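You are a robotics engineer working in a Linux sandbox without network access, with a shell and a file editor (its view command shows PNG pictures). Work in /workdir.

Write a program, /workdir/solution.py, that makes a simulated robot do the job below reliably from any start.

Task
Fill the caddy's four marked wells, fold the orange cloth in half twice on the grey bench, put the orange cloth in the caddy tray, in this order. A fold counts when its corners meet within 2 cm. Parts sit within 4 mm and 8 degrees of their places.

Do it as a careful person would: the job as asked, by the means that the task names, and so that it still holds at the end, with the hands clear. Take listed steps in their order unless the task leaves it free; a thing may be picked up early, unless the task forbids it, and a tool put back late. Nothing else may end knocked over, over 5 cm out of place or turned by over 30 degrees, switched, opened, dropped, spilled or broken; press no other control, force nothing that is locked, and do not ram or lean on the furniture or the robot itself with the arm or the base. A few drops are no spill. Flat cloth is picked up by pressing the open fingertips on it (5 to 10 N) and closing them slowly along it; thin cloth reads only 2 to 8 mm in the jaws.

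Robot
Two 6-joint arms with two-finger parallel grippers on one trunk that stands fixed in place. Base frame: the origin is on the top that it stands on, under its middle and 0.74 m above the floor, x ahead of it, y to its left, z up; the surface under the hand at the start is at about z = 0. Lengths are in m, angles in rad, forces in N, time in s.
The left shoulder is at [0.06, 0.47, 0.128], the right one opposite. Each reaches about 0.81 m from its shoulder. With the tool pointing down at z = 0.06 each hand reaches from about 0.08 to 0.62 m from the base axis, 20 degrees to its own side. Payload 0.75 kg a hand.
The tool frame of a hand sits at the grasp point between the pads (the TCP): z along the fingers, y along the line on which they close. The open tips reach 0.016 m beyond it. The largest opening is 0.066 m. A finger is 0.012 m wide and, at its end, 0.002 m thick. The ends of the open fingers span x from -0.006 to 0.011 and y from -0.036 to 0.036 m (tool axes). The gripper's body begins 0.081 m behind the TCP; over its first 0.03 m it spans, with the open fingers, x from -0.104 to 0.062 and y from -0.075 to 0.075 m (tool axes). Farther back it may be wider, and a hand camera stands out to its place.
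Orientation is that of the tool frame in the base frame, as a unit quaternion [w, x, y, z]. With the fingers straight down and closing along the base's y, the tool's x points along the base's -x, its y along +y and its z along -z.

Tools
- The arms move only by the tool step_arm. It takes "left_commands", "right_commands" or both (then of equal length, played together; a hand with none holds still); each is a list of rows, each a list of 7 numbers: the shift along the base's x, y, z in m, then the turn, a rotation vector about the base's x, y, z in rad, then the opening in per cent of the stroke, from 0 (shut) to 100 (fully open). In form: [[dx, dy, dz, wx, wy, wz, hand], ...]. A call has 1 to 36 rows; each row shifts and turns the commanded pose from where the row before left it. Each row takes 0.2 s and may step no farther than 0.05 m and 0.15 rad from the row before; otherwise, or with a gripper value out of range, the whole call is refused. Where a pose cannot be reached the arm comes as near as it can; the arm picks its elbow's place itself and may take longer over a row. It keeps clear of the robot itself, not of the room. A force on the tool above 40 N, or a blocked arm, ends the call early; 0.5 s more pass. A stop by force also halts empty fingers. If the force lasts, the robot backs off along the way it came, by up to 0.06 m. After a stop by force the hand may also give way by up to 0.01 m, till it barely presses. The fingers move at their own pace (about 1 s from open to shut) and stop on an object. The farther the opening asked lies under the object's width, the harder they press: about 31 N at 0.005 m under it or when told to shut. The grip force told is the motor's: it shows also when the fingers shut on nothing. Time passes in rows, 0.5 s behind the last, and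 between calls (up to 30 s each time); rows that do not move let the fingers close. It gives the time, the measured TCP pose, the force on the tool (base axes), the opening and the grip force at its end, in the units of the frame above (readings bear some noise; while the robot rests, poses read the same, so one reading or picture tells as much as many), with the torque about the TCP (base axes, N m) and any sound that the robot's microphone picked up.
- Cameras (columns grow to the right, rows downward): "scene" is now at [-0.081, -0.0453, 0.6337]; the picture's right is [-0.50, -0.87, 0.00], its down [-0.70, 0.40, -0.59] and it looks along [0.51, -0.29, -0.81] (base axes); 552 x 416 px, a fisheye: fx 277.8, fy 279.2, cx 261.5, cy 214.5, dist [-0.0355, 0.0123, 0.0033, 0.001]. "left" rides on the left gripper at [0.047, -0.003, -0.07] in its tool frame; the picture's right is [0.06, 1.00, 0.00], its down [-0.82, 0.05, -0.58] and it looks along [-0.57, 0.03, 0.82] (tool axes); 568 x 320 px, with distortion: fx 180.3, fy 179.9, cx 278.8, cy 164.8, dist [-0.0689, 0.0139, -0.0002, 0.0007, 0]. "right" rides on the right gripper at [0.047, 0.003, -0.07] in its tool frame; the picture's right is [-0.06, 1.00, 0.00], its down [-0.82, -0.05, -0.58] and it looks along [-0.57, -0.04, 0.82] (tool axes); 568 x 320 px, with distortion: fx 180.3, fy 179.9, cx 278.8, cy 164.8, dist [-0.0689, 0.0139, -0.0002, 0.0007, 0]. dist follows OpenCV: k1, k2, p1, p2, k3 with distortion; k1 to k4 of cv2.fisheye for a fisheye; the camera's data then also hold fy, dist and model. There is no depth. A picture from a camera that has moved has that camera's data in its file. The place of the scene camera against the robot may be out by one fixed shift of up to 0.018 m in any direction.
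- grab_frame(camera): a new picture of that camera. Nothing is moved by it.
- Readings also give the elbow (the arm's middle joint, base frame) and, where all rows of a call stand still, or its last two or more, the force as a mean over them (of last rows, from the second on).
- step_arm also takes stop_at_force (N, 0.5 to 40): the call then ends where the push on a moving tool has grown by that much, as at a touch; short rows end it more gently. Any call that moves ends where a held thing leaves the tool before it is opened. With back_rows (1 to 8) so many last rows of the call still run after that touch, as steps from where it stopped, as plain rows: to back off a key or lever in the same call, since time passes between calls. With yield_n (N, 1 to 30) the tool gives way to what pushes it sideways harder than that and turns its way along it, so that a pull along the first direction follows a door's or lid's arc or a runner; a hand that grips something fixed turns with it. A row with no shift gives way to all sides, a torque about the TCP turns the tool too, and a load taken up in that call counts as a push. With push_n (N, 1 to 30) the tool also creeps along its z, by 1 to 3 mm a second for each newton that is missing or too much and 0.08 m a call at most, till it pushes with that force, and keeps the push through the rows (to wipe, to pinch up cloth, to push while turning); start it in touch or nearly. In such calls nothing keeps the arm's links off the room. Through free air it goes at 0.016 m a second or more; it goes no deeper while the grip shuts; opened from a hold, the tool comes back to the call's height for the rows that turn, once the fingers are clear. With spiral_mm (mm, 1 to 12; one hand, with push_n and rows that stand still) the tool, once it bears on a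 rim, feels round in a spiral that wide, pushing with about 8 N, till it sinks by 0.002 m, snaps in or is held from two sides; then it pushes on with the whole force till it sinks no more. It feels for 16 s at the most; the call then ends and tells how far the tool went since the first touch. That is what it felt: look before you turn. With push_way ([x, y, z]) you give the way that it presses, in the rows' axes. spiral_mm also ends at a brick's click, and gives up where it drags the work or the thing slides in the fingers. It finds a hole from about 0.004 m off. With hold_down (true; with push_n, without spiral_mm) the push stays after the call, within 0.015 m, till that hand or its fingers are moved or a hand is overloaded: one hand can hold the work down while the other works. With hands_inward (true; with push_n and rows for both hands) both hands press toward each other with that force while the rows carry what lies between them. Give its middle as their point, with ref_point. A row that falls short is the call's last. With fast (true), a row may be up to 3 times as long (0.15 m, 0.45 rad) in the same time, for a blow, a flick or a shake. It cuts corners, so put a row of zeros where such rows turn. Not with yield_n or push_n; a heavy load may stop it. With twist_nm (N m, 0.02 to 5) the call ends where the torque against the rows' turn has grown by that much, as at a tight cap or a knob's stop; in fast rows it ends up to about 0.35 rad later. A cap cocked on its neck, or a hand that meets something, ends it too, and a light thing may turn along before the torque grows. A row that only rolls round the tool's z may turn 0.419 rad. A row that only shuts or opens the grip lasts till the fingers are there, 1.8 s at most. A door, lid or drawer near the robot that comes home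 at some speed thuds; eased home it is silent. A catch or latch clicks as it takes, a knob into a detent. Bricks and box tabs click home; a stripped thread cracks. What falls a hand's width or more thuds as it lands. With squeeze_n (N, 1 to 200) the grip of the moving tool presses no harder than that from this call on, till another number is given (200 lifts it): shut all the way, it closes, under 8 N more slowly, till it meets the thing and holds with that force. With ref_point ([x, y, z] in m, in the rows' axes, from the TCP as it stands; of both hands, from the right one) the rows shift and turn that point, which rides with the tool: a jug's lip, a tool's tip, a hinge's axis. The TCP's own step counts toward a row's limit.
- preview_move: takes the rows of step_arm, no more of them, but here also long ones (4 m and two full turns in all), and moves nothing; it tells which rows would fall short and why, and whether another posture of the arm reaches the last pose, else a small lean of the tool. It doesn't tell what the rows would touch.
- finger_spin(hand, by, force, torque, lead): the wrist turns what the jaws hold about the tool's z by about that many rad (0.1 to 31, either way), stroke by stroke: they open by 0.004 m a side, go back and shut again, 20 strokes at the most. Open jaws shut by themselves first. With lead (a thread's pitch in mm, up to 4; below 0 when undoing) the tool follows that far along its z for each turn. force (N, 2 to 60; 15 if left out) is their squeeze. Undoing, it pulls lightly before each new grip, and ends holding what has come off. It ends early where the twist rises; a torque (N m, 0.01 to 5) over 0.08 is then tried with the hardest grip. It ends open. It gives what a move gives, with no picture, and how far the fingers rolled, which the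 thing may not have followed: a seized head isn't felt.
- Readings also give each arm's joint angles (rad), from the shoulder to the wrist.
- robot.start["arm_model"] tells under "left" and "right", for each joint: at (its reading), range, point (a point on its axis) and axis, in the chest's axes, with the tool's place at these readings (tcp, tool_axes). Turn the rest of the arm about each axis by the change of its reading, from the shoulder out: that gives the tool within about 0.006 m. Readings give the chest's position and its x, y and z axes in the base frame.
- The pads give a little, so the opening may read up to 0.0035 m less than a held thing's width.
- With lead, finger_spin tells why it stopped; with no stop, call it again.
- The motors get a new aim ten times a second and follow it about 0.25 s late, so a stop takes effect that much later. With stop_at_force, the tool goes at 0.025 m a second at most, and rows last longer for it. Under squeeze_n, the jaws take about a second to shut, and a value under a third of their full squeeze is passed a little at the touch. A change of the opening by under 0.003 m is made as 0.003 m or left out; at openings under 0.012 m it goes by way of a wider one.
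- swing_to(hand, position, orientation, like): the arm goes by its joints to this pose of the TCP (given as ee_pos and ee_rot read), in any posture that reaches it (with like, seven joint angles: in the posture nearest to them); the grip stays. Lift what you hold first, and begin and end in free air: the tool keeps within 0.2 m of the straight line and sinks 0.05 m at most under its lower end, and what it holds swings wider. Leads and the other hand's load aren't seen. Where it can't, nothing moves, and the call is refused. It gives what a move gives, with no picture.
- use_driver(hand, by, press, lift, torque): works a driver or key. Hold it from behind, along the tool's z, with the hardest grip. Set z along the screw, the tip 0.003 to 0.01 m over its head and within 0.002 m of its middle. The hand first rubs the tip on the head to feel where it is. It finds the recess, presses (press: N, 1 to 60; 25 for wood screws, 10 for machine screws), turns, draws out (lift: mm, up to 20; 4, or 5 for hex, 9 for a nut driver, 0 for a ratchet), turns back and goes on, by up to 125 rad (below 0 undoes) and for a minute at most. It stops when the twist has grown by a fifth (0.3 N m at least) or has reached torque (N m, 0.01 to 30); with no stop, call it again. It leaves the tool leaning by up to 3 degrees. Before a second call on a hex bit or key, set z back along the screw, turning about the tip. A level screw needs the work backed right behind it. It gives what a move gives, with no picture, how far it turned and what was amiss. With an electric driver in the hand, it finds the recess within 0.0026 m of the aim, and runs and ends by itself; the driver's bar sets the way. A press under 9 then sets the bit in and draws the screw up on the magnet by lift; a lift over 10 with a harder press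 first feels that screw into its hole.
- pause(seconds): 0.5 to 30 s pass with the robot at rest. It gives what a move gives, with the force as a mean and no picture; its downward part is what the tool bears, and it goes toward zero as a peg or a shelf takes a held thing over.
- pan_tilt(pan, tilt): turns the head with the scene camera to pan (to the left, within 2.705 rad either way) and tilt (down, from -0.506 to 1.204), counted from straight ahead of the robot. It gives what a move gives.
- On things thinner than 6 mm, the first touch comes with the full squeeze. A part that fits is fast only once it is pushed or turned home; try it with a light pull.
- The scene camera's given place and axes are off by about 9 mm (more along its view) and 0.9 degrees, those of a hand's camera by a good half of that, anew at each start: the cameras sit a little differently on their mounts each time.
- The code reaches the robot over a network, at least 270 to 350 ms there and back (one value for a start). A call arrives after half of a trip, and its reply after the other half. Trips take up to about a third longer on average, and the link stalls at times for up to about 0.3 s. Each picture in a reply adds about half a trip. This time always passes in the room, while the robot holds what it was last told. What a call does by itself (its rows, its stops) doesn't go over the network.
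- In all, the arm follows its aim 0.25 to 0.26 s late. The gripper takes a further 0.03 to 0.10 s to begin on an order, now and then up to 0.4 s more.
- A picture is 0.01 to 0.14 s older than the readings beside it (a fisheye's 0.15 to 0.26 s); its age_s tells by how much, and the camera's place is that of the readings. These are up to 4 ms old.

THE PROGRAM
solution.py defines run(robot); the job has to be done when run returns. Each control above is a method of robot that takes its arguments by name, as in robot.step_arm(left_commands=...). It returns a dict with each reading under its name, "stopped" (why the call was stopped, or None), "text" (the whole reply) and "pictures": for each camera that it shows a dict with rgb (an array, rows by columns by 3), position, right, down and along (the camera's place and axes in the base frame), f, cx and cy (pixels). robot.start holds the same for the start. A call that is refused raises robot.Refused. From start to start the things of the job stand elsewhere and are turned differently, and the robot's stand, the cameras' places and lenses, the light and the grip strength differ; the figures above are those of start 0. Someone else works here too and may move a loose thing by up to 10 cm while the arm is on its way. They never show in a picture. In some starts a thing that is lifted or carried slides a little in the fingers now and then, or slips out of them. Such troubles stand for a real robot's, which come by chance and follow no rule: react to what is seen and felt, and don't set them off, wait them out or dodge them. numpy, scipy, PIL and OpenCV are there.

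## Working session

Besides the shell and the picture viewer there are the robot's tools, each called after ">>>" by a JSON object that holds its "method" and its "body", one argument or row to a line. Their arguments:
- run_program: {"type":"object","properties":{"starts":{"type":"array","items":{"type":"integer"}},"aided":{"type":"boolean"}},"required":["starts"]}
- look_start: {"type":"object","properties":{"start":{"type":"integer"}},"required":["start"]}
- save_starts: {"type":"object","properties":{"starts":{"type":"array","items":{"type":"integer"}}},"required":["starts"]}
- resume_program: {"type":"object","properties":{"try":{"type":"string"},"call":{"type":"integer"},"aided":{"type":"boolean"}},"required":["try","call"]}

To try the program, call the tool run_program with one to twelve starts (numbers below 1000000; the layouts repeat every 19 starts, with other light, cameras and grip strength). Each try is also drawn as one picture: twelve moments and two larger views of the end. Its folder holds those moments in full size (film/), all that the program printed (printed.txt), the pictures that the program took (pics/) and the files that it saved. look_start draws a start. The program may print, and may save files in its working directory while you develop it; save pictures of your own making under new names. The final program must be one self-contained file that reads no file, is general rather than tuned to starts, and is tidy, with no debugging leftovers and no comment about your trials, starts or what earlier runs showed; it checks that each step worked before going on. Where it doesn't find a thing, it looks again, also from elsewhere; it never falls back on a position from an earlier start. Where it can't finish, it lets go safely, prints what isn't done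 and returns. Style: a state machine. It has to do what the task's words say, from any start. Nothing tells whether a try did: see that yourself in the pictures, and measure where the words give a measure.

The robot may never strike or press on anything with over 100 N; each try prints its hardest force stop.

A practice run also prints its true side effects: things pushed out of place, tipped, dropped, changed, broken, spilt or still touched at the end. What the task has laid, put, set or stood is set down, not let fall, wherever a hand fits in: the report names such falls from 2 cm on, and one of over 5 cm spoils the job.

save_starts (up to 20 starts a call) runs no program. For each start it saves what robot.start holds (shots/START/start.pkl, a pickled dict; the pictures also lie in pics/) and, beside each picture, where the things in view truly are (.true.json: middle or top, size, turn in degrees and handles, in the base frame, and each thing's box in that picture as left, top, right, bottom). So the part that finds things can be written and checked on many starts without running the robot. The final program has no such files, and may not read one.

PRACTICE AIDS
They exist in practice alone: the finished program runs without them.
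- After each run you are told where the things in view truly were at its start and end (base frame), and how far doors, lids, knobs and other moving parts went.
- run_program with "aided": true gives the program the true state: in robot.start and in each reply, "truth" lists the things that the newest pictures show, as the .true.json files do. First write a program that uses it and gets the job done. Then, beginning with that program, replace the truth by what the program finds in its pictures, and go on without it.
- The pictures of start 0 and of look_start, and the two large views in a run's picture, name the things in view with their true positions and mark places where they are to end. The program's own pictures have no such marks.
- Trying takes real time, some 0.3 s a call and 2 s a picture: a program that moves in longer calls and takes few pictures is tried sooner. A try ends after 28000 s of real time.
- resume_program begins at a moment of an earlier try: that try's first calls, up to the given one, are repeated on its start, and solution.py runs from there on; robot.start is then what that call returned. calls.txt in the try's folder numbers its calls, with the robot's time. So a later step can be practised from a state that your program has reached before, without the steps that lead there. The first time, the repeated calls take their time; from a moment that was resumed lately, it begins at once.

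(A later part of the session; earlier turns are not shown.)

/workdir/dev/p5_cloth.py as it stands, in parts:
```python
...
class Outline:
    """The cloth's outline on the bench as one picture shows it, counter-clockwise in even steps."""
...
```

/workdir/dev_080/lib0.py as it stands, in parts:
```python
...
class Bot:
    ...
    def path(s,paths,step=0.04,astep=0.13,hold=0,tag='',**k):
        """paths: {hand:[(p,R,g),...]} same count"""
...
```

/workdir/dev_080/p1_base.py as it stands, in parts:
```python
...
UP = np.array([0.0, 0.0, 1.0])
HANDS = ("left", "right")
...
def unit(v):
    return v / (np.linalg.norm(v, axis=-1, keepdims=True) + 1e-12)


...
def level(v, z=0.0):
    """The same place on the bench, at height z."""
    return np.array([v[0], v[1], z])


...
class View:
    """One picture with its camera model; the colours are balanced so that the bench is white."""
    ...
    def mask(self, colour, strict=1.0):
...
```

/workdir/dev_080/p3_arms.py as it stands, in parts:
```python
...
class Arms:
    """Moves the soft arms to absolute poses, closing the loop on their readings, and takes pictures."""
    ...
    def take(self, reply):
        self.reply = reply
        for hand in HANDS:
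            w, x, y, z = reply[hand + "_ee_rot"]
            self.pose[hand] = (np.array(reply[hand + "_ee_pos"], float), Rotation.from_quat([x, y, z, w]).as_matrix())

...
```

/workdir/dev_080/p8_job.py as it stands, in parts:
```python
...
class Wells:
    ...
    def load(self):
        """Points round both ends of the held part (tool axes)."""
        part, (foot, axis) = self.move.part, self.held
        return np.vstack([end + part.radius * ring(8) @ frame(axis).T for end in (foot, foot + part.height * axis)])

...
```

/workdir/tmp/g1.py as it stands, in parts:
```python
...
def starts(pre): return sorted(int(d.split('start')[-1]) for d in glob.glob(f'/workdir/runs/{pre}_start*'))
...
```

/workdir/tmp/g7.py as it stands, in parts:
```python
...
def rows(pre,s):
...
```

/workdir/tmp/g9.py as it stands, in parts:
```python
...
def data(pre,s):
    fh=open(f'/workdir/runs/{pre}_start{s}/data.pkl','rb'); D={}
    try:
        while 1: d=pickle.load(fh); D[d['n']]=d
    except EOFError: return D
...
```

View /workdir/tmp/a.png

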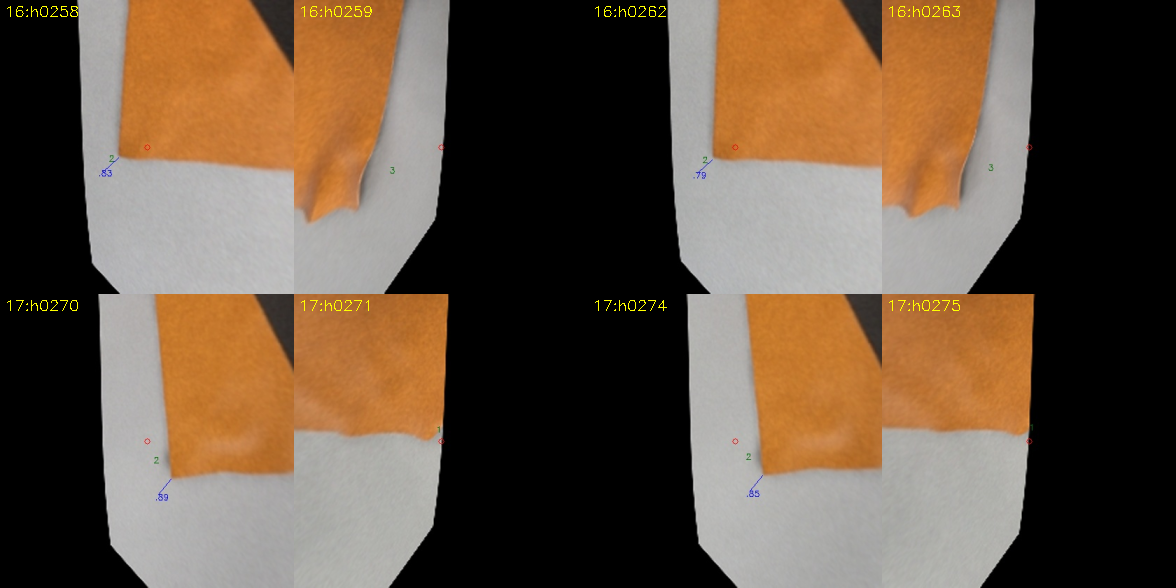

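```bash
cd /workdir; cat tmp/raw.py; python tmp/raw.py 081 4 0.85 11:276,277,279,280 1:229,230,232,233 0:238,239,241,242 18:254,255,257,258; grep -n "def overview" -A22 dev/p8_job.py; cat dev/x_c.py | head -30; cat dev/x_res.py
```

```text
# raw.py PREFIX cols scale start:n ... raw pictures by the log's call number
import sys,glob,pickle,os
sys.path.insert(0,'/workdir/tmp')
from mont import mont
pre,cols,scale=sys.argv[1:4]; fs=[];lb=[]
for a in sys.argv[4:]:
    s,ns=a.split(':'); r=f'/workdir/runs/{pre}_start{s}'; f=open(r+'/data.pkl','rb'); grabs=[]
    try:
        while 1:
            d=pickle.load(f)
            if d['name']=='grab_frame': grabs.append(d['n'])
    except EOFError: pass
    pics=sorted(glob.glob(r+'/pics/*.png'),key=lambda x:int(os.path.basename(x).split('_')[0]))[-len(grabs):]
    for n in ns.split(','):
        i=min(range(len(grabs)),key=lambda i:abs(grabs[i]-int(n))); fs.append(pics[i]); lb.append(f'{s}:{grabs[i]}')
mont(fs,int(cols),'/workdir/tmp/a.png',float(scale),lb)
56:    def overview(self):
57-        """Parks the hands and takes a scene picture, in which the caddy is found anew."""
58-        self.park()
59-        for pan in (0.0, -0.45, 0.45):
60-            self.arms.head(pan, 1.0)
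61-            view = self.arms.look("scene")
62-            if self.seated:
63-                middle, yaws, spread = self.caddy.origin, self.caddy.yaw + np.arange(-0.6, 0.61, 0.15), 0.16
64-            else:
65-                middle, yaws, spread = np.array([0.38, -0.1, 0.0]), np.arange(0, 6.28, 0.17), 0.33
66-            score, caddy = Caddy.search(view, middle, yaws, spread, self.tries["tray"] > 0)
67-            log("overview caddy", score)  #D
68-            if score > 0.3:
69-                yaws = caddy.yaw + np.arange(-0.15, 0.16, 0.02)
70-                self.caddy_seen = Caddy.search(view, caddy.origin, yaws, 0.02, self.tries["tray"] > 0)[1]
71-                self.place_caddy(self.caddy_seen)
72-                return view
73-        raise Setback("the caddy is not in sight")
74-
75-    def place_caddy(self, caddy):
76-        self.caddy = caddy
77-        self.parts.update({part: caddy.seat(part) for part in self.seated})
78-
class X(Job):
    def begin(self):
        self.park(); self.arms.head(0.0, 1.0); self.arms.look("scene")
        c, t = np.array(truth("teal caddy")["centre"]), np.array(truth("caddy tray")["top"])
        self.caddy = Caddy(level(c), turn((bearing(c - t) - np.pi / 2) * UP)); self.seated = set(PARTS)
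        self.creases = V.get("creases", []); self.tries["cloth"] = V.get("cloth", 7); self.tries["setback"] = 9
        return self.survey_cloth

    def judge_strip(self):
        global JAWS, CLOSING
        arms = self.arms
        end = min(self.outline.sides(), key=lambda side: side.out[0])
        poses = abreast(end.middle, AHEAD, 0.085)
        self.plans = {hand: Pinch(0.0, corner, poses[hand][1]) for hand, corner in zip(HANDS, (end.left, end.right))}
        plans = self.sight(self.plans)
        T("before")
        JAWS = V["jaws"]; CLOSING = np.linspace(JAWS, 0, 9)[1:]; bite = V["bite"]
        self.pinch({hand: pinch_at(plan, bite) for hand, plan in plans.items()},
                   {hand: V.get("adv", 1.0) * JAWS / 2 * sweep_of(plan) - V.get("pull", 0.003) * facing(plan.axes) for hand, plan in plans.items()})
        T("pinched")
        for h in HANDS: snap(arms.look(h), "w")
        spots = {hand: level(arms.point(hand, TIP)) for hand in HANDS}
        self.insets = {hand: (spots[hand] - plan.corner.tip) @ facing(plan.axes) for hand, plan in plans.items()}
        arms.shift({hand: 0.035 * UP + 0.02 * sweep_of(plan) for hand, plan in plans.items()}, 0.015)
        span = np.linalg.norm(spots["left"] - spots["right"])
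        T("peeled"); log("PINCH", round(1000 * span), self.insets, [(arms.gap(h), arms.squeeze(h)) for h in HANDS])
        snap(arms.look("left"), "w")
        self.hold = Hold(self.lane * LEFT, AHEAD, span + V.get("slack", 0.0), 1)
        less = bite - 0.035
        self.carry_edge([(0.33, 0.18)], 0.025)
class X(Job):
    def begin(self):
        self.park(); self.arms.head(0.0, 1.0); self.arms.look("scene")
        c, t = np.array(truth("teal caddy")["centre"]), np.array(truth("caddy tray")["top"])
        self.caddy = Caddy(level(c), turn((bearing(c - t) - np.pi / 2) * UP)); self.seated = set(PARTS)
        self.creases = V.get("creases", []); self.tries["cloth"] = V.get("cloth", 7); self.tries["setback"] = V.get("setbacks", 8)
        return self.survey_cloth
def run(robot):
    x = X(Spy(robot)); x.run(x.begin)
```

View /workdir/tmp/a.png

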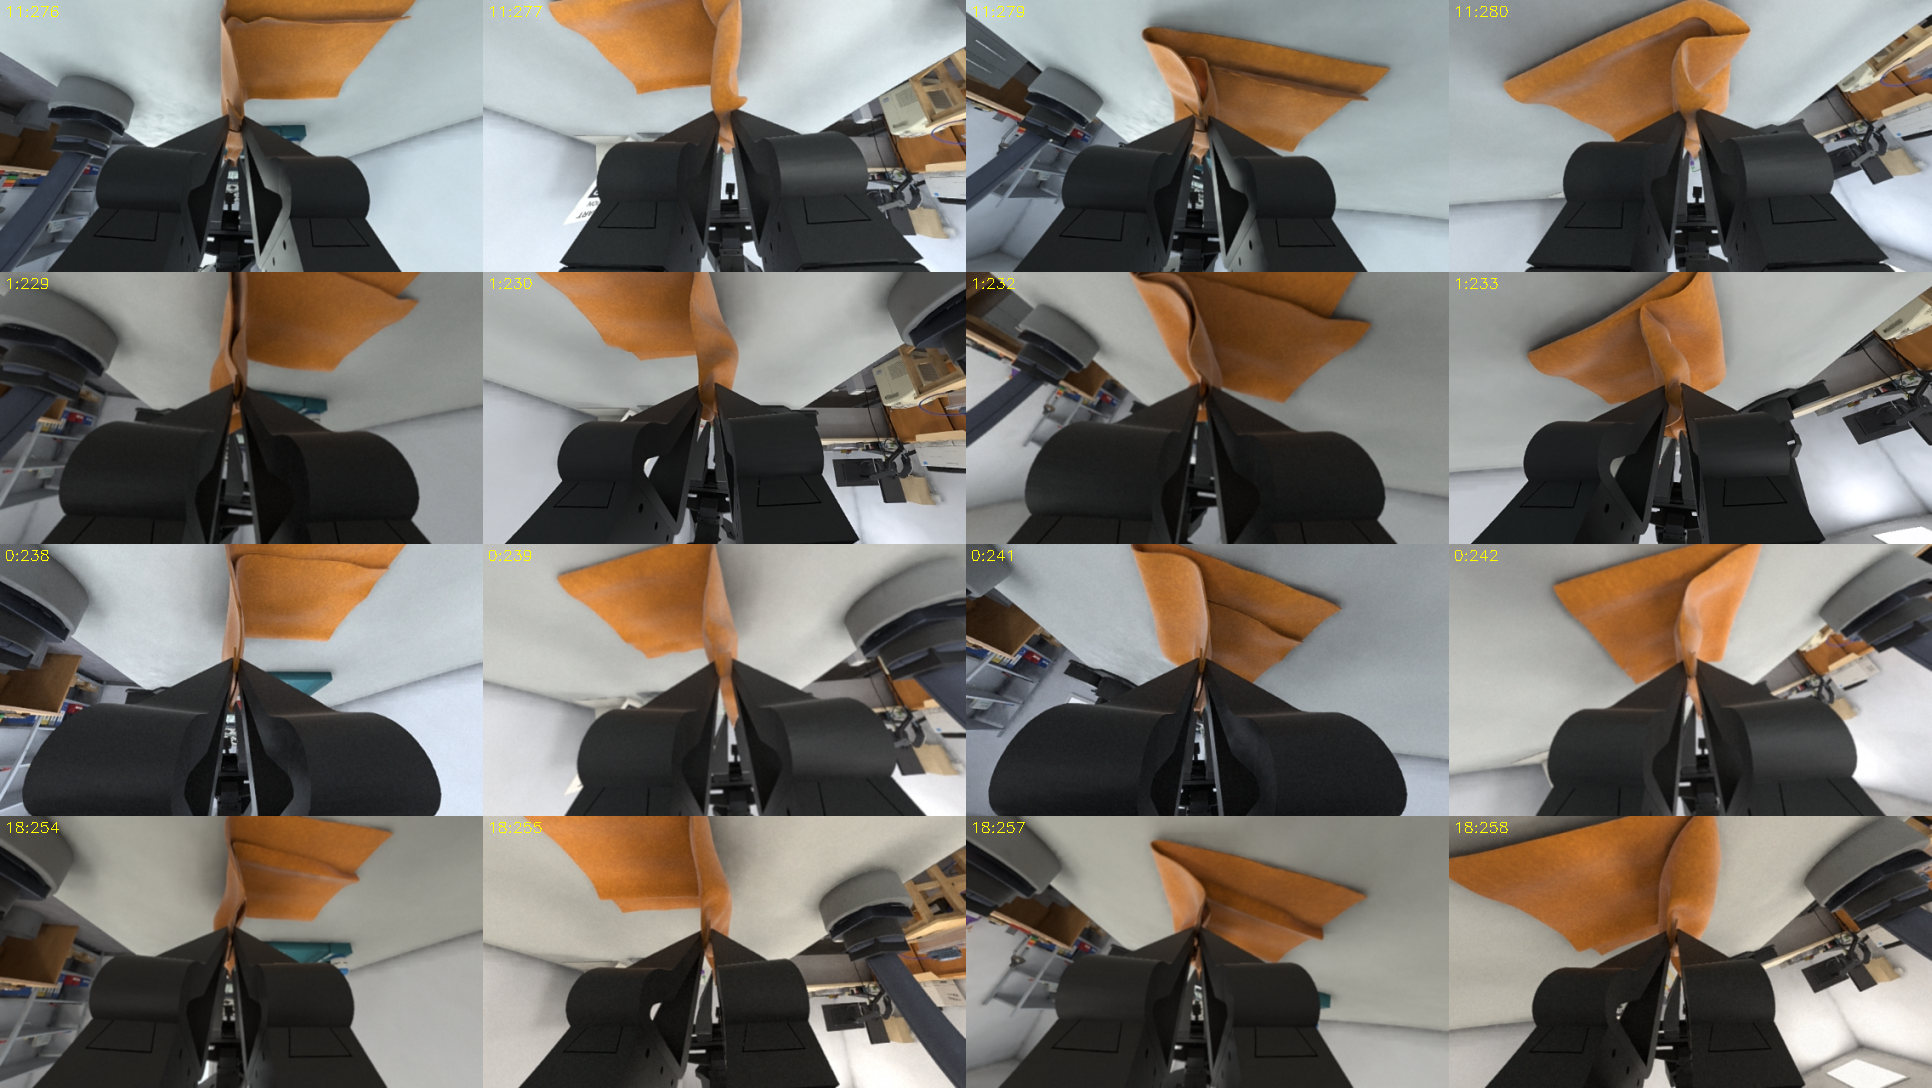

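```bash
cd /workdir; ls tmp/*.py | tr '\n' ' '; ls runs/081_start0 | grep -v jpg | head -20; ls runs/081_start0/pics | head -5; grep -l "class Fake\|class Replay" tmp/*.py; cat tmp/g9.py | head -20
```

```text
tmp/after.py tmp/arm.py tmp/cadcal.py tmp/carry.py tmp/col.py tmp/ds.py tmp/e.py tmp/e1.py tmp/e80.py tmp/e81.py tmp/e81b.py tmp/ed.py tmp/f2.py tmp/fing.py tmp/fing2.py tmp/g1.py tmp/g10.py tmp/g11.py tmp/g12.py tmp/g2.py tmp/g3.py tmp/g4.py tmp/g5.py tmp/g6.py tmp/g7.py tmp/g8.py tmp/g9.py tmp/h1.py tmp/h2.py tmp/h3.py tmp/hd.py tmp/j1.py tmp/j2.py tmp/jv.py tmp/k.py tmp/k2.py tmp/ld.py tmp/mont.py tmp/off.py tmp/p1.py tmp/q.py tmp/raw.py tmp/rect.py tmp/rounds.py tmp/t1.py tmp/t2.py tmp/t3.py tmp/t4.py tmp/t5.py tmp/t_sides.py tmp/tl.py tmp/tr.py tmp/v.py tmp/w.py tmp/x_v.py calls.txt
data.pkl
film
film.png
log.txt
pics
printed.txt
solution.py
000_left.json
000_left.png
000_right.json
000_right.png
000_scene.json
import sys,pickle,numpy as np
from g1 import starts,f
from g7 import rows
def data(pre,s):
    fh=open(f'/workdir/runs/{pre}_start{s}/data.pkl','rb'); D={}
    try:
        while 1: d=pickle.load(fh); D[d['n']]=d
    except EOFError: return D
if __name__=='__main__':
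    D=data('080',0)
    for n in (201,207,213,225):
        print(n,[t for t in D[n]['r'].get('truth',[]) if t['name']=='orange cloth'])
```

```bash
cd /workdir; cat dev/p1_base.py | sed -n 1,232p
```

```text
"""Fill the caddy's wells, fold the cloth twice and lay it in the caddy's tray."""
from collections import Counter, namedtuple
from contextlib import suppress
from itertools import permutations, product

import cv2
import numpy as np
from scipy.ndimage import gaussian_filter1d, maximum_filter1d
from scipy.spatial.transform import Rotation

# ---------------------------------------------------------------- geometry

UP = np.array([0.0, 0.0, 1.0])
HANDS = ("left", "right")
SHOULDER = {"left": np.array([0.06, 0.47, 0.128]), "right": np.array([0.06, -0.47, 0.128])}
UPPER_ARM, FOREARM, WRIST_TO_TCP = 0.3059, 0.3, 0.2
ROCK = 0.09                                 # how far a hand is rocked to find how level its jaws are
SLACK = np.array([0.015, 0.045, 0.03, 0.012, 0.018, 0.016])     # more than friction lets each joint trail by
STROKE = 0.066
TIP = np.array([0.003, 0.0, 0.016])         # middle of the fingertips, tool axes
WALL_X, TALL = 0.72, 0.5
POLE = np.array([[0.0, 0.0, 0.045, TALL]])  # the head's pole as an obstacle: x, y, radius, top


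def first(pair):
    return pair[0]


def unit(v):
    return v / (np.linalg.norm(v, axis=-1, keepdims=True) + 1e-12)


def wrap(angle):
    return (angle + np.pi) % (2 * np.pi) - np.pi


def level(v, z=0.0):
    """The same place on the bench, at height z."""
    return np.array([v[0], v[1], z])


def way(angle):
    return np.array([np.cos(angle), np.sin(angle), 0.0])


def bearing(v):
    return np.arctan2(v[1], v[0])


def turn(rotvec):
    return Rotation.from_rotvec(rotvec).as_matrix()


def turn_between(start, end):
    return Rotation.from_matrix(end @ start.T).as_rotvec()


def tool_axes(yaw, lean=0.0, toward=None):
    """Fingers down, the camera facing along yaw, then the fingers leant toward a bearing."""
    toward = yaw if toward is None else toward
    return turn(lean * way(toward - np.pi / 2)) @ turn(yaw * UP) @ np.diag([-1.0, 1.0, -1.0])


def lean_of(axes):
    return np.arccos(min(-axes[2, 2], 1.0))


def other_hand(hand):
    return HANDS[1 - HANDS.index(hand)]


def outward(hand, point):
    return bearing(point - SHOULDER[hand])


def reachable(hand, point, axes, span=0.585):
    """Whether the arm holds this pose elbow-up, clear of its joint limits and of a straight wrist."""
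    wrist = point - WRIST_TO_TCP * axes[:, 2] - SHOULDER[hand]
    reach = np.linalg.norm(wrist)
    past_pole = np.clip(-SHOULDER[hand][:2] @ wrist[:2] / (wrist[:2] @ wrist[:2]), 0, 1) * wrist + SHOULDER[hand]
    if not 0.17 < reach < span or np.linalg.norm(past_pole[:2]) < 0.11:
        return False
    slope = np.arctan2(np.hypot(wrist[0], wrist[1]), wrist[2])
    fore = slope + np.arccos((FOREARM ** 2 + reach ** 2 - UPPER_ARM ** 2) / (2 * FOREARM * reach))
    m = (turn(bearing(wrist) * UP) @ turn([0, fore, 0])).T @ axes
    roll, pitch, spin = np.arctan2(m[1, 2], m[0, 2]), lean_of(-m), np.arctan2(m[2, 1], -m[2, 0])
    return abs(bearing(wrist)) < 2.2 and abs(roll) < 1.5 and 0.25 < pitch < 2.1 and abs(spin) < 2.85


def within_reach(hand, point, axes, span=0.592):
    """The pose, with the fingers leant outward as far as the arm needs to get to the point."""
    out = point - SHOULDER[hand]
    for _ in range(30):
        if np.linalg.norm(out - WRIST_TO_TCP * axes[:, 2]) > span:
            axes = turn(0.04 * np.cross(axes[:, 2], unit(out))) @ axes
    return point, axes


# ---------------------------------------------------------------- pictures

# hue range in degrees, least saturation, range of brightness (the bench has 1)
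COLOURS = {
    "teal": (178, 201, 0.25, 0.0, 1.2),
    "blue": (203, 222, 0.30, 0.3, 1.6),
    "green": (115, 155, 0.30, 0.25, 1.4),
    "red": (-10, 13, 0.35, 0.3, 1.5),
    "brown": (12, 40, 0.22, 0.15, 0.66),
    "orange": (16, 38, 0.30, 0.15, 2.0),
}


class View:
    """One picture with its camera model; the colours are balanced so that the bench is white."""

    def __init__(self, shot):
        self.origin = np.array(shot["position"], float)
        self.axes = np.array([shot["right"], shot["down"], shot["along"]], float)
        self.focal = np.array([shot["f"], shot["fy"]])
        self.centre = np.array([shot["cx"], shot["cy"]])
        self.dist = np.array(shot["dist"], float)
        self.fisheye = shot["model"] == "fisheye"
        rgb = np.asarray(shot["rgb"], np.float32)
        self.height, self.width = rgb.shape[:2]
        some = rgb[::3, ::3].reshape(-1, 3)
        top = some.max(1)
        grey = some[(top > 90) & (top < 250) & (some.min(1) > 0.68 * top)]
        self.rgb = rgb / (np.median(grey, 0) if len(grey) > 50 else np.float32(170))
        self.hue, self.sat, self.val = cv2.split(
            cv2.cvtColor(cv2.GaussianBlur(self.rgb, (0, 0), 0.8), cv2.COLOR_RGB2HSV))
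        self.free = np.ones((self.height, self.width), bool)        # pixels that nothing known covers

    def mask(self, colour, strict=1.0):
        if colour == "white":
            return (self.sat < 0.2) & (self.val > 0.55)
        if colour == "black":
            return (self.sat < 0.3) & (self.val < 0.5)
        low, high, sat, dark, bright = COLOURS[colour]
        tinted = ((self.hue - low) % 360 < high - low) & (self.sat > strict * sat)
        return tinted & (self.val > dark) & (self.val < bright)

    def project(self, points):
        local = (np.asarray(points) - self.origin) @ self.axes.T
        xy = local[..., :2] / np.maximum(local[..., 2:], 1e-3)
        r2 = (xy ** 2).sum(-1, keepdims=True)
        k = self.dist
        if self.fisheye:
            r = np.sqrt(r2) + 1e-9
            t = np.arctan(r)
            xy = xy * t * np.polyval([*k[::-1], 1.0], t * t) / r
        else:
            r2 = np.minimum(r2, 6.0)
            skew = 2 * xy * (xy @ k[[3, 2]])[..., None] + r2 * k[[3, 2]]
            xy = xy * (1 + r2 * (k[0] + r2 * (k[1] + r2 * k[4]))) + skew
        return xy * self.focal + self.centre

    def rays(self, pixels):
        pixels = np.asarray(pixels, float).reshape(-1, 1, 2)
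        matrix = np.diag([*self.focal, 1.0])
        matrix[:2, 2] = self.centre
        undo = cv2.fisheye.undistortPoints if self.fisheye else cv2.undistortPoints
        xy = undo(pixels, matrix, self.dist).reshape(-1, 2)
        return unit(np.c_[xy, np.ones(len(xy))] @ self.axes)

    def on_plane(self, pixels, z=0.0):
        rays = self.rays(pixels)
        return self.origin + rays * ((z - self.origin[2]) / np.minimum(rays[:, 2:], -0.05))

    def inside(self, pixels, margin=2):
        return ((pixels >= margin) & (pixels < np.array([self.width, self.height]) - 1 - margin)).all(-1)

    def sample(self, image, pixels):
        """Values of an image at a two-dimensional array of pixel positions; 0 beyond the picture."""
        pixels = np.asarray(pixels, np.float32)
        return cv2.remap(image.astype(np.float32), pixels[..., 0], pixels[..., 1], cv2.INTER_LINEAR)

    def holds(self, mask, pixels):
        return self.sample(mask, pixels[None])[0] > 0.5

    def snap(self, signal, pixels, normals, reach):
        """Moves each pixel along its normal to where the signal falls most steeply; also gives that fall."""
        steps = np.arange(-reach - 1.0, reach + 1.25, 0.5)
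        along = normals[:, ::-1] * [1, -1]
        lines = pixels[:, None] + steps[:, None] * normals[:, None]
        profile = sum(self.sample(signal, lines + side * along[:, None]) for side in (-1, 0, 1)) / 3
        fall = profile[:, :-3] - profile[:, 3:]
        fall = np.linalg.norm(fall, axis=-1) if fall.ndim == 3 else fall
        middle = steps[:-3] + 0.75
        best = (fall * (1 - 0.4 * (middle / reach) ** 2))[:, 1:-1].argmax(1) + 1
        before, peak, after = (fall[np.arange(len(best)), best + i] for i in (-1, 0, 1))
        shift = np.clip(0.5 * (after - before) / np.maximum(2 * peak - before - after, 1e-6), -1, 1)
        return pixels + (middle[best] + 0.5 * shift)[:, None] * normals, peak

    def normals(self, points, tangents, away):
        """Picture normals of edges through points, on the side to which away points."""
        pixels = self.project(points)
        normals = unit(self.project(points + 1e-3 * tangents) - pixels)[:, ::-1] * [1, -1]
        side = ((self.project(points + 1e-3 * away) - pixels) * normals).sum(1, keepdims=True)
        return pixels, normals * np.where(side < 0, -1, 1)


class Plan:
    """A square grid over a level plane, onto which pictures are laid out as seen from above."""

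    def __init__(self, middle, half, cell, z=0.0):
        self.cell, self.size = cell, 2 * int(half / cell) + 1
        self.corner = np.array(middle[:2]) - cell * (self.size // 2)
        grid = np.stack(np.meshgrid(*[np.arange(self.size)] * 2), -1)
        self.points = np.dstack([self.place(grid), np.full(grid.shape[:2], z)])

    def place(self, cells):
        return self.corner + np.asarray(cells) * self.cell

    def cells(self, points):
        return (np.asarray(points)[..., :2] - self.corner) / self.cell

    def lay(self, view, image):
        return view.sample(image, view.project(self.points))

    def fill(self, polygon):
        image = np.zeros((self.size, self.size), np.uint8)
        return cv2.fillPoly(image, [np.int32(np.round(16 * self.cells(polygon)))], 1, shift=4)


def hull(points):
    return cv2.convexHull(np.float32(points)[:, :2].copy())[:, 0].astype(float)


def ring(count, start=0.0, end=2 * np.pi):
    angles = start + (np.arange(count) + 0.5) * (end - start) / count
    return np.c_[np.cos(angles), np.sin(angles), np.zeros(count)]
```

```bash
cd /workdir; ls shots | head -3; cat > tmp/rp.py <<'EOF'
# calibrated hand views of a run
import sys,glob,pickle,os,json,re,numpy as np,cv2
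sys.path.insert(0,'/workdir/tmp')
src=''.join(open('/workdir/dev/'+f).read() for f in ('p1_base.py','p2_vision.py','p3_arms.py','p4_parts.py','p5_cloth.py'))
def log(*a): pass
exec(src)
from g9 import data
from g7 import rows
S0=pickle.load(open(sorted(glob.glob('/workdir/shots/*/start.pkl'))[0],'rb'))
class Fake:
    start=S0
class Run:
    def __init__(s,pre,st):
        s.D=data(pre,st); r=f'/workdir/runs/{pre}_start{st}'; s.L=rows(pre,st)
        s.grabs=[n for n,d in s.D.items() if d['name']=='grab_frame']
        pics=sorted(glob.glob(r+'/pics/*.png'),key=lambda x:int(os.path.basename(x).split('_')[0]))[-len(s.grabs):]
        s.pic=dict(zip(s.grabs,pics)); s.arms=Arms(Fake()); s.arms.robot=s
        for h in HANDS:
            p=dict(json.load(open(f'{r}/pics/000_{h}.json'))); s.arms.offsets[h]=[]
        for n in s.grabs:
            h=s.D[n]['k']['camera']
            if h in HANDS and len(s.arms.offsets[h])<3 and s.reading(n)[h+'_finger_gap']>0.065: s.look(n)
    def reading(s,n):
        while 'left_finger_gap' not in s.D[n]['r']:
            n-=1
            if n==0: return S0
        return s.D[n]['r']
    def grab_frame(s,camera):
        p=dict(s.D[s.n]['r']['pictures'][camera]); p['rgb']=cv2.imread(s.pic[s.n])[...,::-1]; return dict(pictures={camera:p})
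    def look(s,n):
        s.n=n; s.arms.take(s.reading(n)); return s.arms.look(s.D[n]['k']['camera'])
EOF
cat > tmp/ds2.py <<'EOF'
# collect the looks at the lower corners
from rp import *
from g1 import starts
out=[]
for pre in sys.argv[1:]:
  for st in starts(pre):
    R=Run(pre,st); L=R.L
    for i,x in enumerate(L):
        if x['tag'] in('FOLD1','FOLD2'):
            k=max(k for k in range(i) if L[k]['tag']==('short' if x['tag']=='FOLD1' else 'over'))
            p=max(j for j in range(k) if L[j]['tag']=='PINCH'); ins=[float(v) for v in re.findall(r'float64\((.*?)\)',L[p]['l'])[:2]]
            looks=[]
            for y in L[k:i]:
                if y['tag'] in('short','over','high'):
                    ns=[n for n in R.grabs if y['n']<n<=y['n']+2]
                    if len(ns)<2: continue
                    V={R.D[n]['k']['camera']:R.look(n) for n in ns}
                    for v in V.values(): v.rgb=None; v.m=v.mask('orange',1.2); v.hue=v.sat=v.val=None
                    looks.append(dict(tag=y['tag'],c=y['c']/1000,tips=y['tips']/1000,V={h:v.__dict__ for h,v in V.items()},pose=dict(R.arms.pose),n=y['n']))
            out.append(dict(pre=pre,st=st,fold=x['tag'],looks=looks,ins=ins))
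pickle.dump(out,open('ds2.pkl','wb')); print(len(out))
EOF
cd tmp; time python ds2.py 081
```

```text
0
1
10
20
real	0m37.023s
user	0m33.905s
sys	0m4.048s
```

```bash
cd /workdir/tmp; cat > ev2.py <<'EOF'
import pickle,sys,numpy as np
src=''.join(open('/workdir/dev/'+f).read() for f in ('p1_base.py','p2_vision.py','p3_arms.py','p4_parts.py','p5_cloth.py'))
def log(*a): pass
exec(src)
def mk(d):
    v=View.__new__(View); v.__dict__.update(d); v.mask=lambda *a:d['m']; return v
def reach_of(o,point,out,aside,reach,n=25):
    """how far the outline's edge facing out lies beyond the point, at its end that is farthest aside"""
    normals=np.cross(unit(np.roll(o.points,-4,0)-np.roll(o.points,4,0)),UP)
    off=o.points-point; a,b=off@out,off@aside
    ok=o.seen&(normals@out>0.85)&(np.abs(a)<reach)&(b<reach)&(b>-0.09)
    if ok.sum()<8: return None
    return np.median(a[ok][np.argsort(-b[ok])[:n]])
D=pickle.load(open('ds2.pkl','rb'))
f=lambda v:'   -' if v is None else '%4d'%round(1000*v)
for d in D:
    c=d['looks'][0]['c']; lo=np.argsort(c[:,2])[:2]; one=d['fold']=='FOLD1'
    line=''
    for lk in d['looks']:
        c=lk['c']; lo=sorted(lo,key=lambda k:-c[k,1]); t=lk['tips']
        across=unit(level(t[0]-t[1])); along=np.cross(across,UP)*(-1 if one else 1)
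        for h,sg in (('left',1),('right',-1)):
            if not one and h=='right': continue
            tr=level(c[lo[0 if h=='left' else 1]]) if one else level(c[lo[0]])
            line+=' |' if h=='left' else ' '
            for cam in ([h] if one else HANDS):
                o=Outline(mk(lk['V'][cam]),tr,0.11,0.001)
                line+='('+f(reach_of(o,tr,along,sg*across,0.05))+f(reach_of(o,tr,sg*across,along,0.05,15))+')'
    print(d['fold'][-1],'%2d'%d['st'],line,'' if one else 'other corner '+f((c[lo[1]]-c[lo[0]])@along)+f((c[lo[1]]-c[lo[0]])@across))
EOF
python ev2.py | sort -s -k1,1
```

```text
1  0  |(   4   1) (  -8   6) |(   2   2) (   0   0) |(  -1   1) (   3  -5) 
1  1  |( -13   8) (  12  -1) |(  -9   8) (   6   1) |(   -  -4) (  -2   6) 
1  3  |(   3  -8) (   -  -4) |(   0  -7) (  28   8) |(   -  -5) (   6  21) 
1  5  |(  -3   4) (  16  -5) |(  -1   0) (  10  -1) |(   -  -6) (   1   6) 
1  8  |(  -4   9) (   2  13) |(  -3  10) (   5  11) |(   -   3) (   -   9) 
1 10  |(  10   4) (  11  -4) |(   1   7) (  21  -7) |(   -  11) (  17  -6) 
1 11  |(   4  -5) (  14   8) |(   1  -1) (   2   8) |(  -2   3) (  -7   8) 
1 12  |( -12  25) (  15 -10) |(  -8  21) (  12  -5) |(   -  -1) (   7   2) 
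1 15  |(  -7  10) (   6   9) |(  -9   9) (  10   2) |(   -  -2) (   -  -1) 
1 18  |(  -6  -5) (  -6  -2) |(  -2  -7) (   0  -4) |(   -  -9) (   -  -9) 
2  0  |(   4   -)(   7  11) |(  -5   5)(  -6   -) |(   -   4)(   -   -) other corner   -3 -33
2  1  |(  32 -46)(  20 -14) |(  31 -29)(   -   -) |(  -3 -27)(   -   -) other corner   28 -35
2  5  |(  -7   -)(   2  -7) |(  24 -30)(  47   -) |(  -2   1)(   -   -) other corner    8 -32
2  8  |(  12   -)(   0 -25) |(  20   -)(   -   -) |(   0   3)(   -   -) other corner   11 -38
2 10  |(   2   -)(  21  43) |(  -3  -2)(   9   -) |(   -  -3)(   1   -) other corner  -18 -33
2 11  |(   2   -)(  -6 -14) |(   9  -2)(   -   -) |(   5  -4)(   -   -) other corner    0 -13
2 12  |(  25 -37)(  26 -12) |(   3 -29)(   -   -) |(   -   9)(   -   -) other corner   16 -28
2 15  |(  27   -)(  22 -42) |(  11   -)(   -   -) |(  -6   -)(   -   -) other corner   15 -50
2 15  |(  20   -)(  18 -27) |(  17 -18)(   -   -) |(   1  -2)(   -   -) other corner   25 -35
2 18  |(  -5   1)(   1  -4) |(  -7   5)(   0   -) |(   -   8)(   -   -) other corner    2 -47
```

```bash
cd /workdir; awk '/STATE close_fold/{n++} n==2' runs/081_start3/log.txt | sed -n 41,75p | cut -c1-330; grep -h "^#[0-9]* STOP" runs/081_start*/log.txt | cut -c1-200
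```

```text
#260    move left [0.2894 0.1719 0.0266] lag [ 5.5 -1.  12.9] [-0.2 -1.3 -1.1] F [0.2, -0.8, 2.6] 0.0035 0.0
#260    move right [0.3416 0.0907 0.0266] lag [ 2.8  0.6 10.2] [ 0.9 -0.4  1. ] F [1.5, -0.5, 4.9] 0.0038 0.0
#261    grip left 0.0035 0.1 [0.2944 0.1703 0.0297] [-1.1, -2.0, 1.6]
#261    grip right 0.0038 0.0 [0.3438 0.0926 0.0337] [3.1, 3.6, 7.3]
#262    grip left 0.0034 0.0 [0.296  0.1682 0.0239] [0.5, 1.7, 3.8]
#262    grip right 0.0038 0.0 [0.3439 0.0928 0.0336] [-2.1, -2.1, 7.8]
#263    grip left 0.0034 0.1 [0.2965 0.1671 0.0242] [0.7, 1.0, 7.4]
#263    grip right 0.0038 0.1 [0.344  0.0928 0.0336] [-1.5, -2.4, 8.1]
#263 T pressed 0.3 0.027 [373 226   1] [325 179  16] [338 212  12] [387 208  16] meet [27, 35, 39, 49, 68, 68]
#263   tips [array([0.302 , 0.1619, 0.0098]), array([0.3417, 0.0999, 0.0191])] [np.float64(0.136), np.float64(0.14)]
#264    grip left 0.0474 0.1 [0.3139 0.1784 0.0275] [-2.7, 1.2, 7.1]
#264    grip right 0.0477 0.4 [0.3624 0.1075 0.0373] [-10.4, -15.5, 8.4]
#264 T opened 0.29 0.027 [371 227   1] [329 177   5] [335 214  11] [385 209  16] meet [27, 37, 39, 50, 65, 65]
#264   tips [array([0.3193, 0.1732, 0.0131]), array([0.3598, 0.1146, 0.0229])] [np.float64(0.115), np.float64(0.116)]
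#265    grip left 0.0475 0.1 [0.314  0.1783 0.0275] [-1.4, 0.8, 7.3]
#265    grip right 0.0474 0.0 [0.3632 0.1077 0.0355] [-6.7, -7.8, 6.3]
#265 T tamped 0.29 0.028 [369 229   1] [329 178   5] [335 214  13] [384 211  16] meet [27, 37, 39, 49, 64, 65]
#266    move left [0.314  0.1783 0.0795] lag [  0.    1.4 -52.2] [  5.7 -11.7  -0.7] F [3.0, -4.6, 2.1] 0.0475 0.1
#266    move right [0.3632 0.1077 0.0875] lag [  0.9  -1.6 -51.2] [-2.9 -1.2  5.1] F [12.7, 16.0, 1.0] 0.0474 0.1
#266 t: 487.3
left_ee_pos: [0.314, 0.1797, 0.0273]
left_ee_rot: [0.303, 0.474, 0.819, -0.108]
left_wrist_force: [3.0, -4.6, 2.1]
left_ft_torque: [-0.16, -0.03, 0.27]
left_finger_gap: 0.0475
left_finger_force: 0.1
left_joint angles: [0.845, 0.07, 0.0, 2.412, -2.016, -0.014, 1.815]
left_elbow: [0.113, 0.4099, 0.423]
left hand out of reach, approached as far as the arm can: row 1 (row 1: the arm can't take that pose from this posture; short by 0.015 m and 0.0 rad)
right_ee_pos: [0.3641, 0.1061, 0.0363]
right_ee_rot: [-0.174, 0.825, -0.463, -0.274]
right_wrist_force: [12.7, 16.0, 1.0]
right_ft_torque: [-0.24, 0.09, 0.09]
right_finger_gap: 0.0474
right_finger_force: 0.1
#261 STOP stopped in row 6 (right hand): the force on the tool passed its limit at 40 N (the readings are from after the stop); the commanded pose is now the measured one
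#316 STOP stopped in row 6 (left hand): the force on the tool passed its limit at 40 N (the readings are from after the stop); the commanded pose is now the measured one
#350 STOP stopped in row 6 (left hand): the force on the tool passed its limit at 40 N (the readings are from after the stop); the commanded pose is now the measured one
#529 STOP stopped in row 2 (right hand): the force on the tool passed its limit at 40 N (the readings are from after the stop); the commanded pose is now the measured one
#230 STOP stopped in row 3 (right hand): the held thing left the tool; the commanded pose is now the measured one
```

```bash
cd /workdir; for s in 1 12 15; do echo == $s; cat runs/081_start$s/printed.txt | tail -4 | cut -c1-300; done; python - <<'EOF'
import sys; sys.path.insert(0,'tmp')
from g9 import data
import numpy as np
for s in (0,1,3,5,8,10,11,12,15,16,17,18):
    D=data('081',s)
    for n,d in D.items():
        r=d['r']
        if r.get('stopped') and 'spiral_mm' not in d['k']: print(s,n,r['stopped'][:140],r.get('right_ee_pos'),r.get('left_ee_pos'))
EOF
```

```text
== 1
Done.
== 12
Done.
== 15
Not done: the cloth is not in the tray
1 261 stopped in row 6 (right hand): the force on the tool passed its limit at 40 N (the readings are from after the stop); the commanded pose is  [0.3154, -0.0031, 0.0197] [0.2242, 0.498, 0.2592]
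12 316 stopped in row 6 (left hand): the force on the tool passed its limit at 40 N (the readings are from after the stop); the commanded pose is n [0.2344, 0.0698, 0.0255] [0.2224, 0.1697, 0.0155]
12 350 stopped in row 6 (left hand): the force on the tool passed its limit at 40 N (the readings are from after the stop); the commanded pose is n [0.1963, 0.0611, 0.0261] [0.2015, 0.1737, 0.0149]
15 529 stopped in row 2 (right hand): the force on the tool passed its limit at 40 N (the readings are from after the stop); the commanded pose is  [0.3117, -0.1008, 0.0202] [0.3325, 0.1838, 0.025]
16 230 stopped in row 3 (right hand): the held thing left the tool; the commanded pose is now the measured one [0.2645, 0.0237, 0.0381] [0.2455, 0.2492, 0.0442]
```

```bash
cd /workdir; grep -E "move (left|right)|left_joint|out of reach|STATE" runs/081_start3/log.txt | awk -F'[# ]' '{ if ($2+0>=266 || $1!="") print }' | tail -n +1 | sed -n 1,60p | cut -c1-200; sed -n 1,55p dev/p8_job.py; grep -n "def recover" -A40 dev/p8_job.py
```

```text
#266    move left [0.314  0.1783 0.0795] lag [  0.    1.4 -52.2] [  5.7 -11.7  -0.7] F [3.0, -4.6, 2.1] 0.0475 0.1
#266    move right [0.3632 0.1077 0.0875] lag [  0.9  -1.6 -51.2] [-2.9 -1.2  5.1] F [12.7, 16.0, 1.0] 0.0474 0.1
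left_joint angles: [0.845, 0.07, 0.0, 2.412, -2.016, -0.014, 1.815]
left hand out of reach, approached as far as the arm can: row 1 (row 1: the arm can't take that pose from this posture; short by 0.015 m and 0.0 rad)
#266 == STATE free_cloth 487.3 spray bottle
#267    move left [0.314  0.1797 0.0873] lag [ -3.6   8.2 -13.9] [ 1.8  1.1 -0.4] F [0.4, 1.2, -7.2] 0.0477 0.1
#267    move right [0.3641 0.1061 0.0963] lag [  1.3  -1.2 -13.6] [-1.2  0.4  0.4] F [2.2, 2.4, -5.6] 0.0477 0.1
#267 == STATE survey_cloth 489.2 spray bottle
#268    move left [0.22 0.5  0.25] lag [  93.  -308.3  -57.1] [-12.7 -33.8 -59.8] F [-0.8, -0.6, -6.4] 0.0477 0.1
#268    move right [ 0.25 -0.47  0.25] lag [108.8 545.  -44.8] [ 34.6 -37.4 103.5] F [9.9, 12.5, 2.2] 0.0477 0.1
left_joint angles: [0.806, -0.284, 0.0, 2.108, -3.065, -0.721, 2.831]
left hand out of reach, approached as far as the arm can: row 5 (row 5: joint 4 at its end (1 is at the shoulder); short by 0.019 m and 0.087 rad)
#268 == STATE free_cloth 491.2 spray bottle
#269    move left [0.313  0.1917 0.2529] lag [ 2.2 -2.  -1. ] [-0.1  0.5 -0.1] F [0.5, -1.3, -5.3] 0.0477 0.0
#269    move right [0.3588 0.075  0.2652] lag [ 0.  -3.1 11. ] [ 0.8 -0.9 -0.5] F [-10.3, -13.5, -6.4] 0.0477 0.2
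#269 == STATE survey_cloth 492.6 spray bottle
#270    move left [0.22 0.5  0.25] lag [  90.5 -281.    10. ] [-13.  -31.  -53.8] F [5.8, -5.6, 2.5] 0.0477 0.0
#270    move right [ 0.25 -0.47  0.25] lag [ 97.6 468.9  22.3] [ 28.8 -33.3  89.8] F [9.8, 11.0, 4.7] 0.0477 0.2
left_joint angles: [0.747, -0.365, 0.0, 1.939, -3.06, -1.011, 2.899]
left hand out of reach, approached as far as the arm can: row 4 (row 4: joint 4 at its end (1 is at the shoulder); short by 0.01 m and 0.052 rad)
#270 == STATE free_cloth 494.5 spray bottle
#271    move left [0.3105 0.219  0.32  ] lag [-2.7  1.8 -0.7] [-0.2  0.2 -0.1] F [-3.4, 3.8, -5.9] 0.0477 0.0
#271    move right [ 0.3476 -0.0011  0.3323] lag [-0.5 -2.5  8.7] [ 0.8 -0.4 -0.6] F [-7.9, -9.7, -8.6] 0.0477 0.0
#271 == STATE survey_cloth 495.9 spray bottle
#272    move left [0.22 0.5  0.25] lag [  77.8 -235.9   60.1] [-12.  -25.9 -45.8] F [5.0, -4.8, 4.8] 0.0477 0.1
#272    move right [ 0.25 -0.47  0.25] lag [ 73.7 363.   72.8] [ 21.9 -26.5  68.9] F [6.0, 6.7, 6.0] 0.0477 0.1
left_joint angles: [0.663, -0.431, 0.0, 1.796, -3.058, -1.3, 2.986]
left hand out of reach, approached as far as the arm can: row 5 (row 5: joint 4 at its end (1 is at the shoulder); short by 0.021 m and 0.087 rad)
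#272 == STATE free_cloth 497.9 spray bottle
#273    move left [0.2978 0.2641 0.3701] lag [-3.7  2.9 -1.7] [-0.   0.   0.1] F [-3.7, 2.6, -7.4] 0.0477 0.0
#273    move right [ 0.3237 -0.107   0.3828] lag [-2.6 -4.6  3.5] [ 0.6 -0.5  0.1] F [-5.7, -5.7, -8.8] 0.0477 0.0
#273 == STATE survey_cloth 499.4 spray bottle
#274    move left [0.22 0.5  0.25] lag [  60.7 -176.8   91.5] [ -9.4 -20.  -35.3] F [4.9, -3.6, 5.8] 0.0477 0.0
#274    move right [ 0.25 -0.47  0.25] lag [ 49.4 251.6  99.8] [ 15.5 -19.4  48.2] F [5.8, 5.2, 4.0] 0.0477 0.1
left_joint angles: [0.524, -0.489, 0.0, 1.698, -3.058, -1.56, 3.056]
left hand out of reach, approached as far as the arm can: row 5 (row 5: joint 4, 6 at its end (1 is at the shoulder); short by 0.017 m and 0.07 rad)
#274 == STATE free_cloth 501.3 spray bottle
#275    move left [0.2807 0.3232 0.4015] lag [-2.3  3.8 -1.1] [ 0.  -0.  -0.1] F [-3.9, 1.1, -8.0] 0.0477 0.0
#275    move right [ 0.2994 -0.2184  0.4098] lag [-0.8 -3.  -1.3] [-0.  -0.2 -0.2] F [-4.4, -4.1, -9.1] 0.0477 0.0
#275 == STATE survey_cloth 502.8 spray bottle
#276    move left [0.22 0.5  0.25] lag [  57.3 -164.5  145.5] [ -9.1 -18.9 -33.9] F [4.9, -3.1, 6.9] 0.0477 0.0
#276    move right [ 0.25 -0.47  0.25] lag [ 44.6 215.2 136.5] [ 13.1 -16.3  41.6] F [4.7, 5.1, 7.3] 0.0477 0.1
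left_joint angles: [0.482, -0.424, 0.0, 1.445, -3.047, -1.77, 3.06]
left hand out of reach, approached as far as the arm can: row 3 (row 3: joint 4, 6 at its end (1 is at the shoulder); short by 0.021 m and 0.07 rad)
#276 == STATE free_cloth 504.4 spray bottle
#277    move left [0.2773 0.3355 0.4555] lag [ -1.7   2.1 -43. ] [ 0.1 -0.1 -0.1] F [-4.9, 1.3, -8.0] 0.0477 0.0
#277    move right [ 0.2946 -0.2548  0.4465] lag [ -1.5  -4.  -20.7] [-0.1 -0.5 -0.7] F [-5.3, -2.9, -8.3] 0.0477 0.2
#277 == STATE survey_cloth 505.6 spray bottle
#278    move left [0.22 0.5  0.25] lag [  7.2 -23.6  10.1] [-3.8 -4.  -5.8] F [3.4, 0.6, 4.8] 0.0477 0.1
#278    move right [ 0.25 -0.47  0.25] lag [-2.7  1.2 -8.4] [-0.1 -0.1  0.3] F [5.3, 0.1, 4.1] 0.0477 0.1
#280 == STATE judge_square 509.7 spray bottle
#280 == STATE turn_square 509.7 spray bottle
#281    move left [0.3414 0.1288 0.0762] lag [-104.1  315.   178.2] [ -7.7   9.4 -25.6] F [1.3, 0.6, 4.4] 0.0656 0.0
left_joint angles: [0.038, -0.674, 0.0, 2.07, -3.044, -1.628, 3.058]
left hand out of reach, approached as far as the arm can: row 2 (row 2: joint 4, 6 at its end (1 is at the shoulder); short by 0.016 m and 0.017 rad)
#281 == STATE free_cloth 512.4 spray bottle
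#282    move left [0.2373 0.4438 0.3144] lag [-2.1  1.7 -6.9] [ 0.2  0.4 -0.1] F [-3.5, -1.1, -6.9] 0.0656 0.0
#282    move right [ 0.25 -0.47  0.31] lag [-3.2 -0.4 -9.2] [-0.1 -0.5 -0.2] F [-2.6, 0.9, -5.7] 0.0477 0.1
#282 == STATE survey_cloth 513.9 spray bottle
#283    move left [0.22 0.5  0.25] lag [  4.8 -22.1  23.8] [-4.2 -2.6 -2.8] F [4.5, -0.3, 5.4] 0.0656 0.0
# ---------------------------------------------------------------- the job

PARK = {"left": (np.array([0.22, 0.5, 0.25]), tool_axes(0.0)), "right": (np.array([0.25, -0.47, 0.25]), tool_axes(0.0))}
LOOKOUTS = (("right", (0.28, -0.2, 0.3)), ("left", (0.28, 0.15, 0.3)), ("right", (0.45, -0.2, 0.26)),
            ("left", (0.45, 0.15, 0.26)))
SLIDES = [(slid, turned) for turned in (0.0, 0.2, -0.2, 0.45, -0.45)        # how a part may have moved in the fingers
          for slid in (0.0, 0.007, 0.014, 0.021, 0.028, 0.035, 0.042, -0.007)]
PART_TRIES = 12
SETBACKS = 16


class Wells:
    """A state machine: each state does one step, checks it and returns the state that follows."""

    def __init__(self, robot):
        self.arms = Arms(robot)
        self.caddy = None
        self.caddy_seen = None          # the caddy as the scene camera has it
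        self.caddy_error = None         # the caddy as the right hand has it, in the axes of caddy_seen
        self.parts = {}                 # where each part was last seen
        self.seated = set()
        self.stowed = False             # whether the cloth was seen to lie in the tray
        self.misses = []                # (part, place) where a closer look did not find it
        self.tries = Counter()
        self.move = None                # the move under way
        self.held = None                # pose of the held part in tool axes
        self.clutter = np.zeros((0, 4))

    # ------------------------------------------------------------ shared steps

    def obstacles(self, but=None):
        rows = [POLE, self.clutter] + [footprint(part, pose) for part, pose in self.parts.items() if part is not but]
        if self.caddy is not None:
            corners = self.caddy.outline(margin=-0.004)
            for a, b in zip(corners, np.roll(corners, 1, axis=0)):
                rows += [[[*spot[:2], 0.004, Caddy.TOP]] for spot in np.linspace(a, b, 12)]
        return np.vstack(rows)

    def travel(self, hand, goal, load=None, but=None, step=0.045):
        """Takes a hand, with the points of its load (tool axes), to a pose over whatever stands between."""
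        points = hand_points(self.arms.opening[hand])
        points = points if load is None else np.vstack([points, load])
        self.arms.move({hand: route(hand, self.arms.pose[hand], goal, points, self.obstacles(but))}, step)

    def park(self):
        arms, paths = self.arms, {}
        for hand in HANDS:
            tcp, axes = arms.pose[hand]
            if np.linalg.norm(tcp - PARK[hand][0]) > 0.04:
                start = (level(tcp, max(tcp[2], 0.2)), axes)
                poses = route(hand, start, PARK[hand], hand_points(STROKE), self.obstacles())
                paths[hand] = [start] + poses + poses[-1:] * (4 - len(poses))
        if paths:
            arms.move(paths, 0.048)

418:    def recover(self):
419-        """Puts back a part that is still held, frees the hands and starts from a new look."""
420-        arms = self.arms
421-        if self.held is not None:
422-            arms.grip({self.move.hand: 0.0})
423-        if self.held is not None and arms.gap(self.move.hand) > 0.008:
424-            if self.move.goal is self.parts[self.move.part]:
425-                return self.lower_part
426-            self.move = self.move._replace(place=self.move.pick, goal=self.parts[self.move.part])
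427-            arms.shift({self.move.hand: 0.04 * UP}, 0.02)
428-            self.see_held(arms.look(self.move.hand))
429-            return self.stand_part
430-        self.held = None
431-        arms.grip({hand: max(arms.gap(hand), 0.045) for hand in HANDS})
432-        return self.survey
433-
434-    def lower_part(self):
435-        """The last resort for a held part: straight down until it rests."""
436-        self.held = None
437-        self.arms.touch([self.move.hand], 3)
438-        return self.release_part
439-
```

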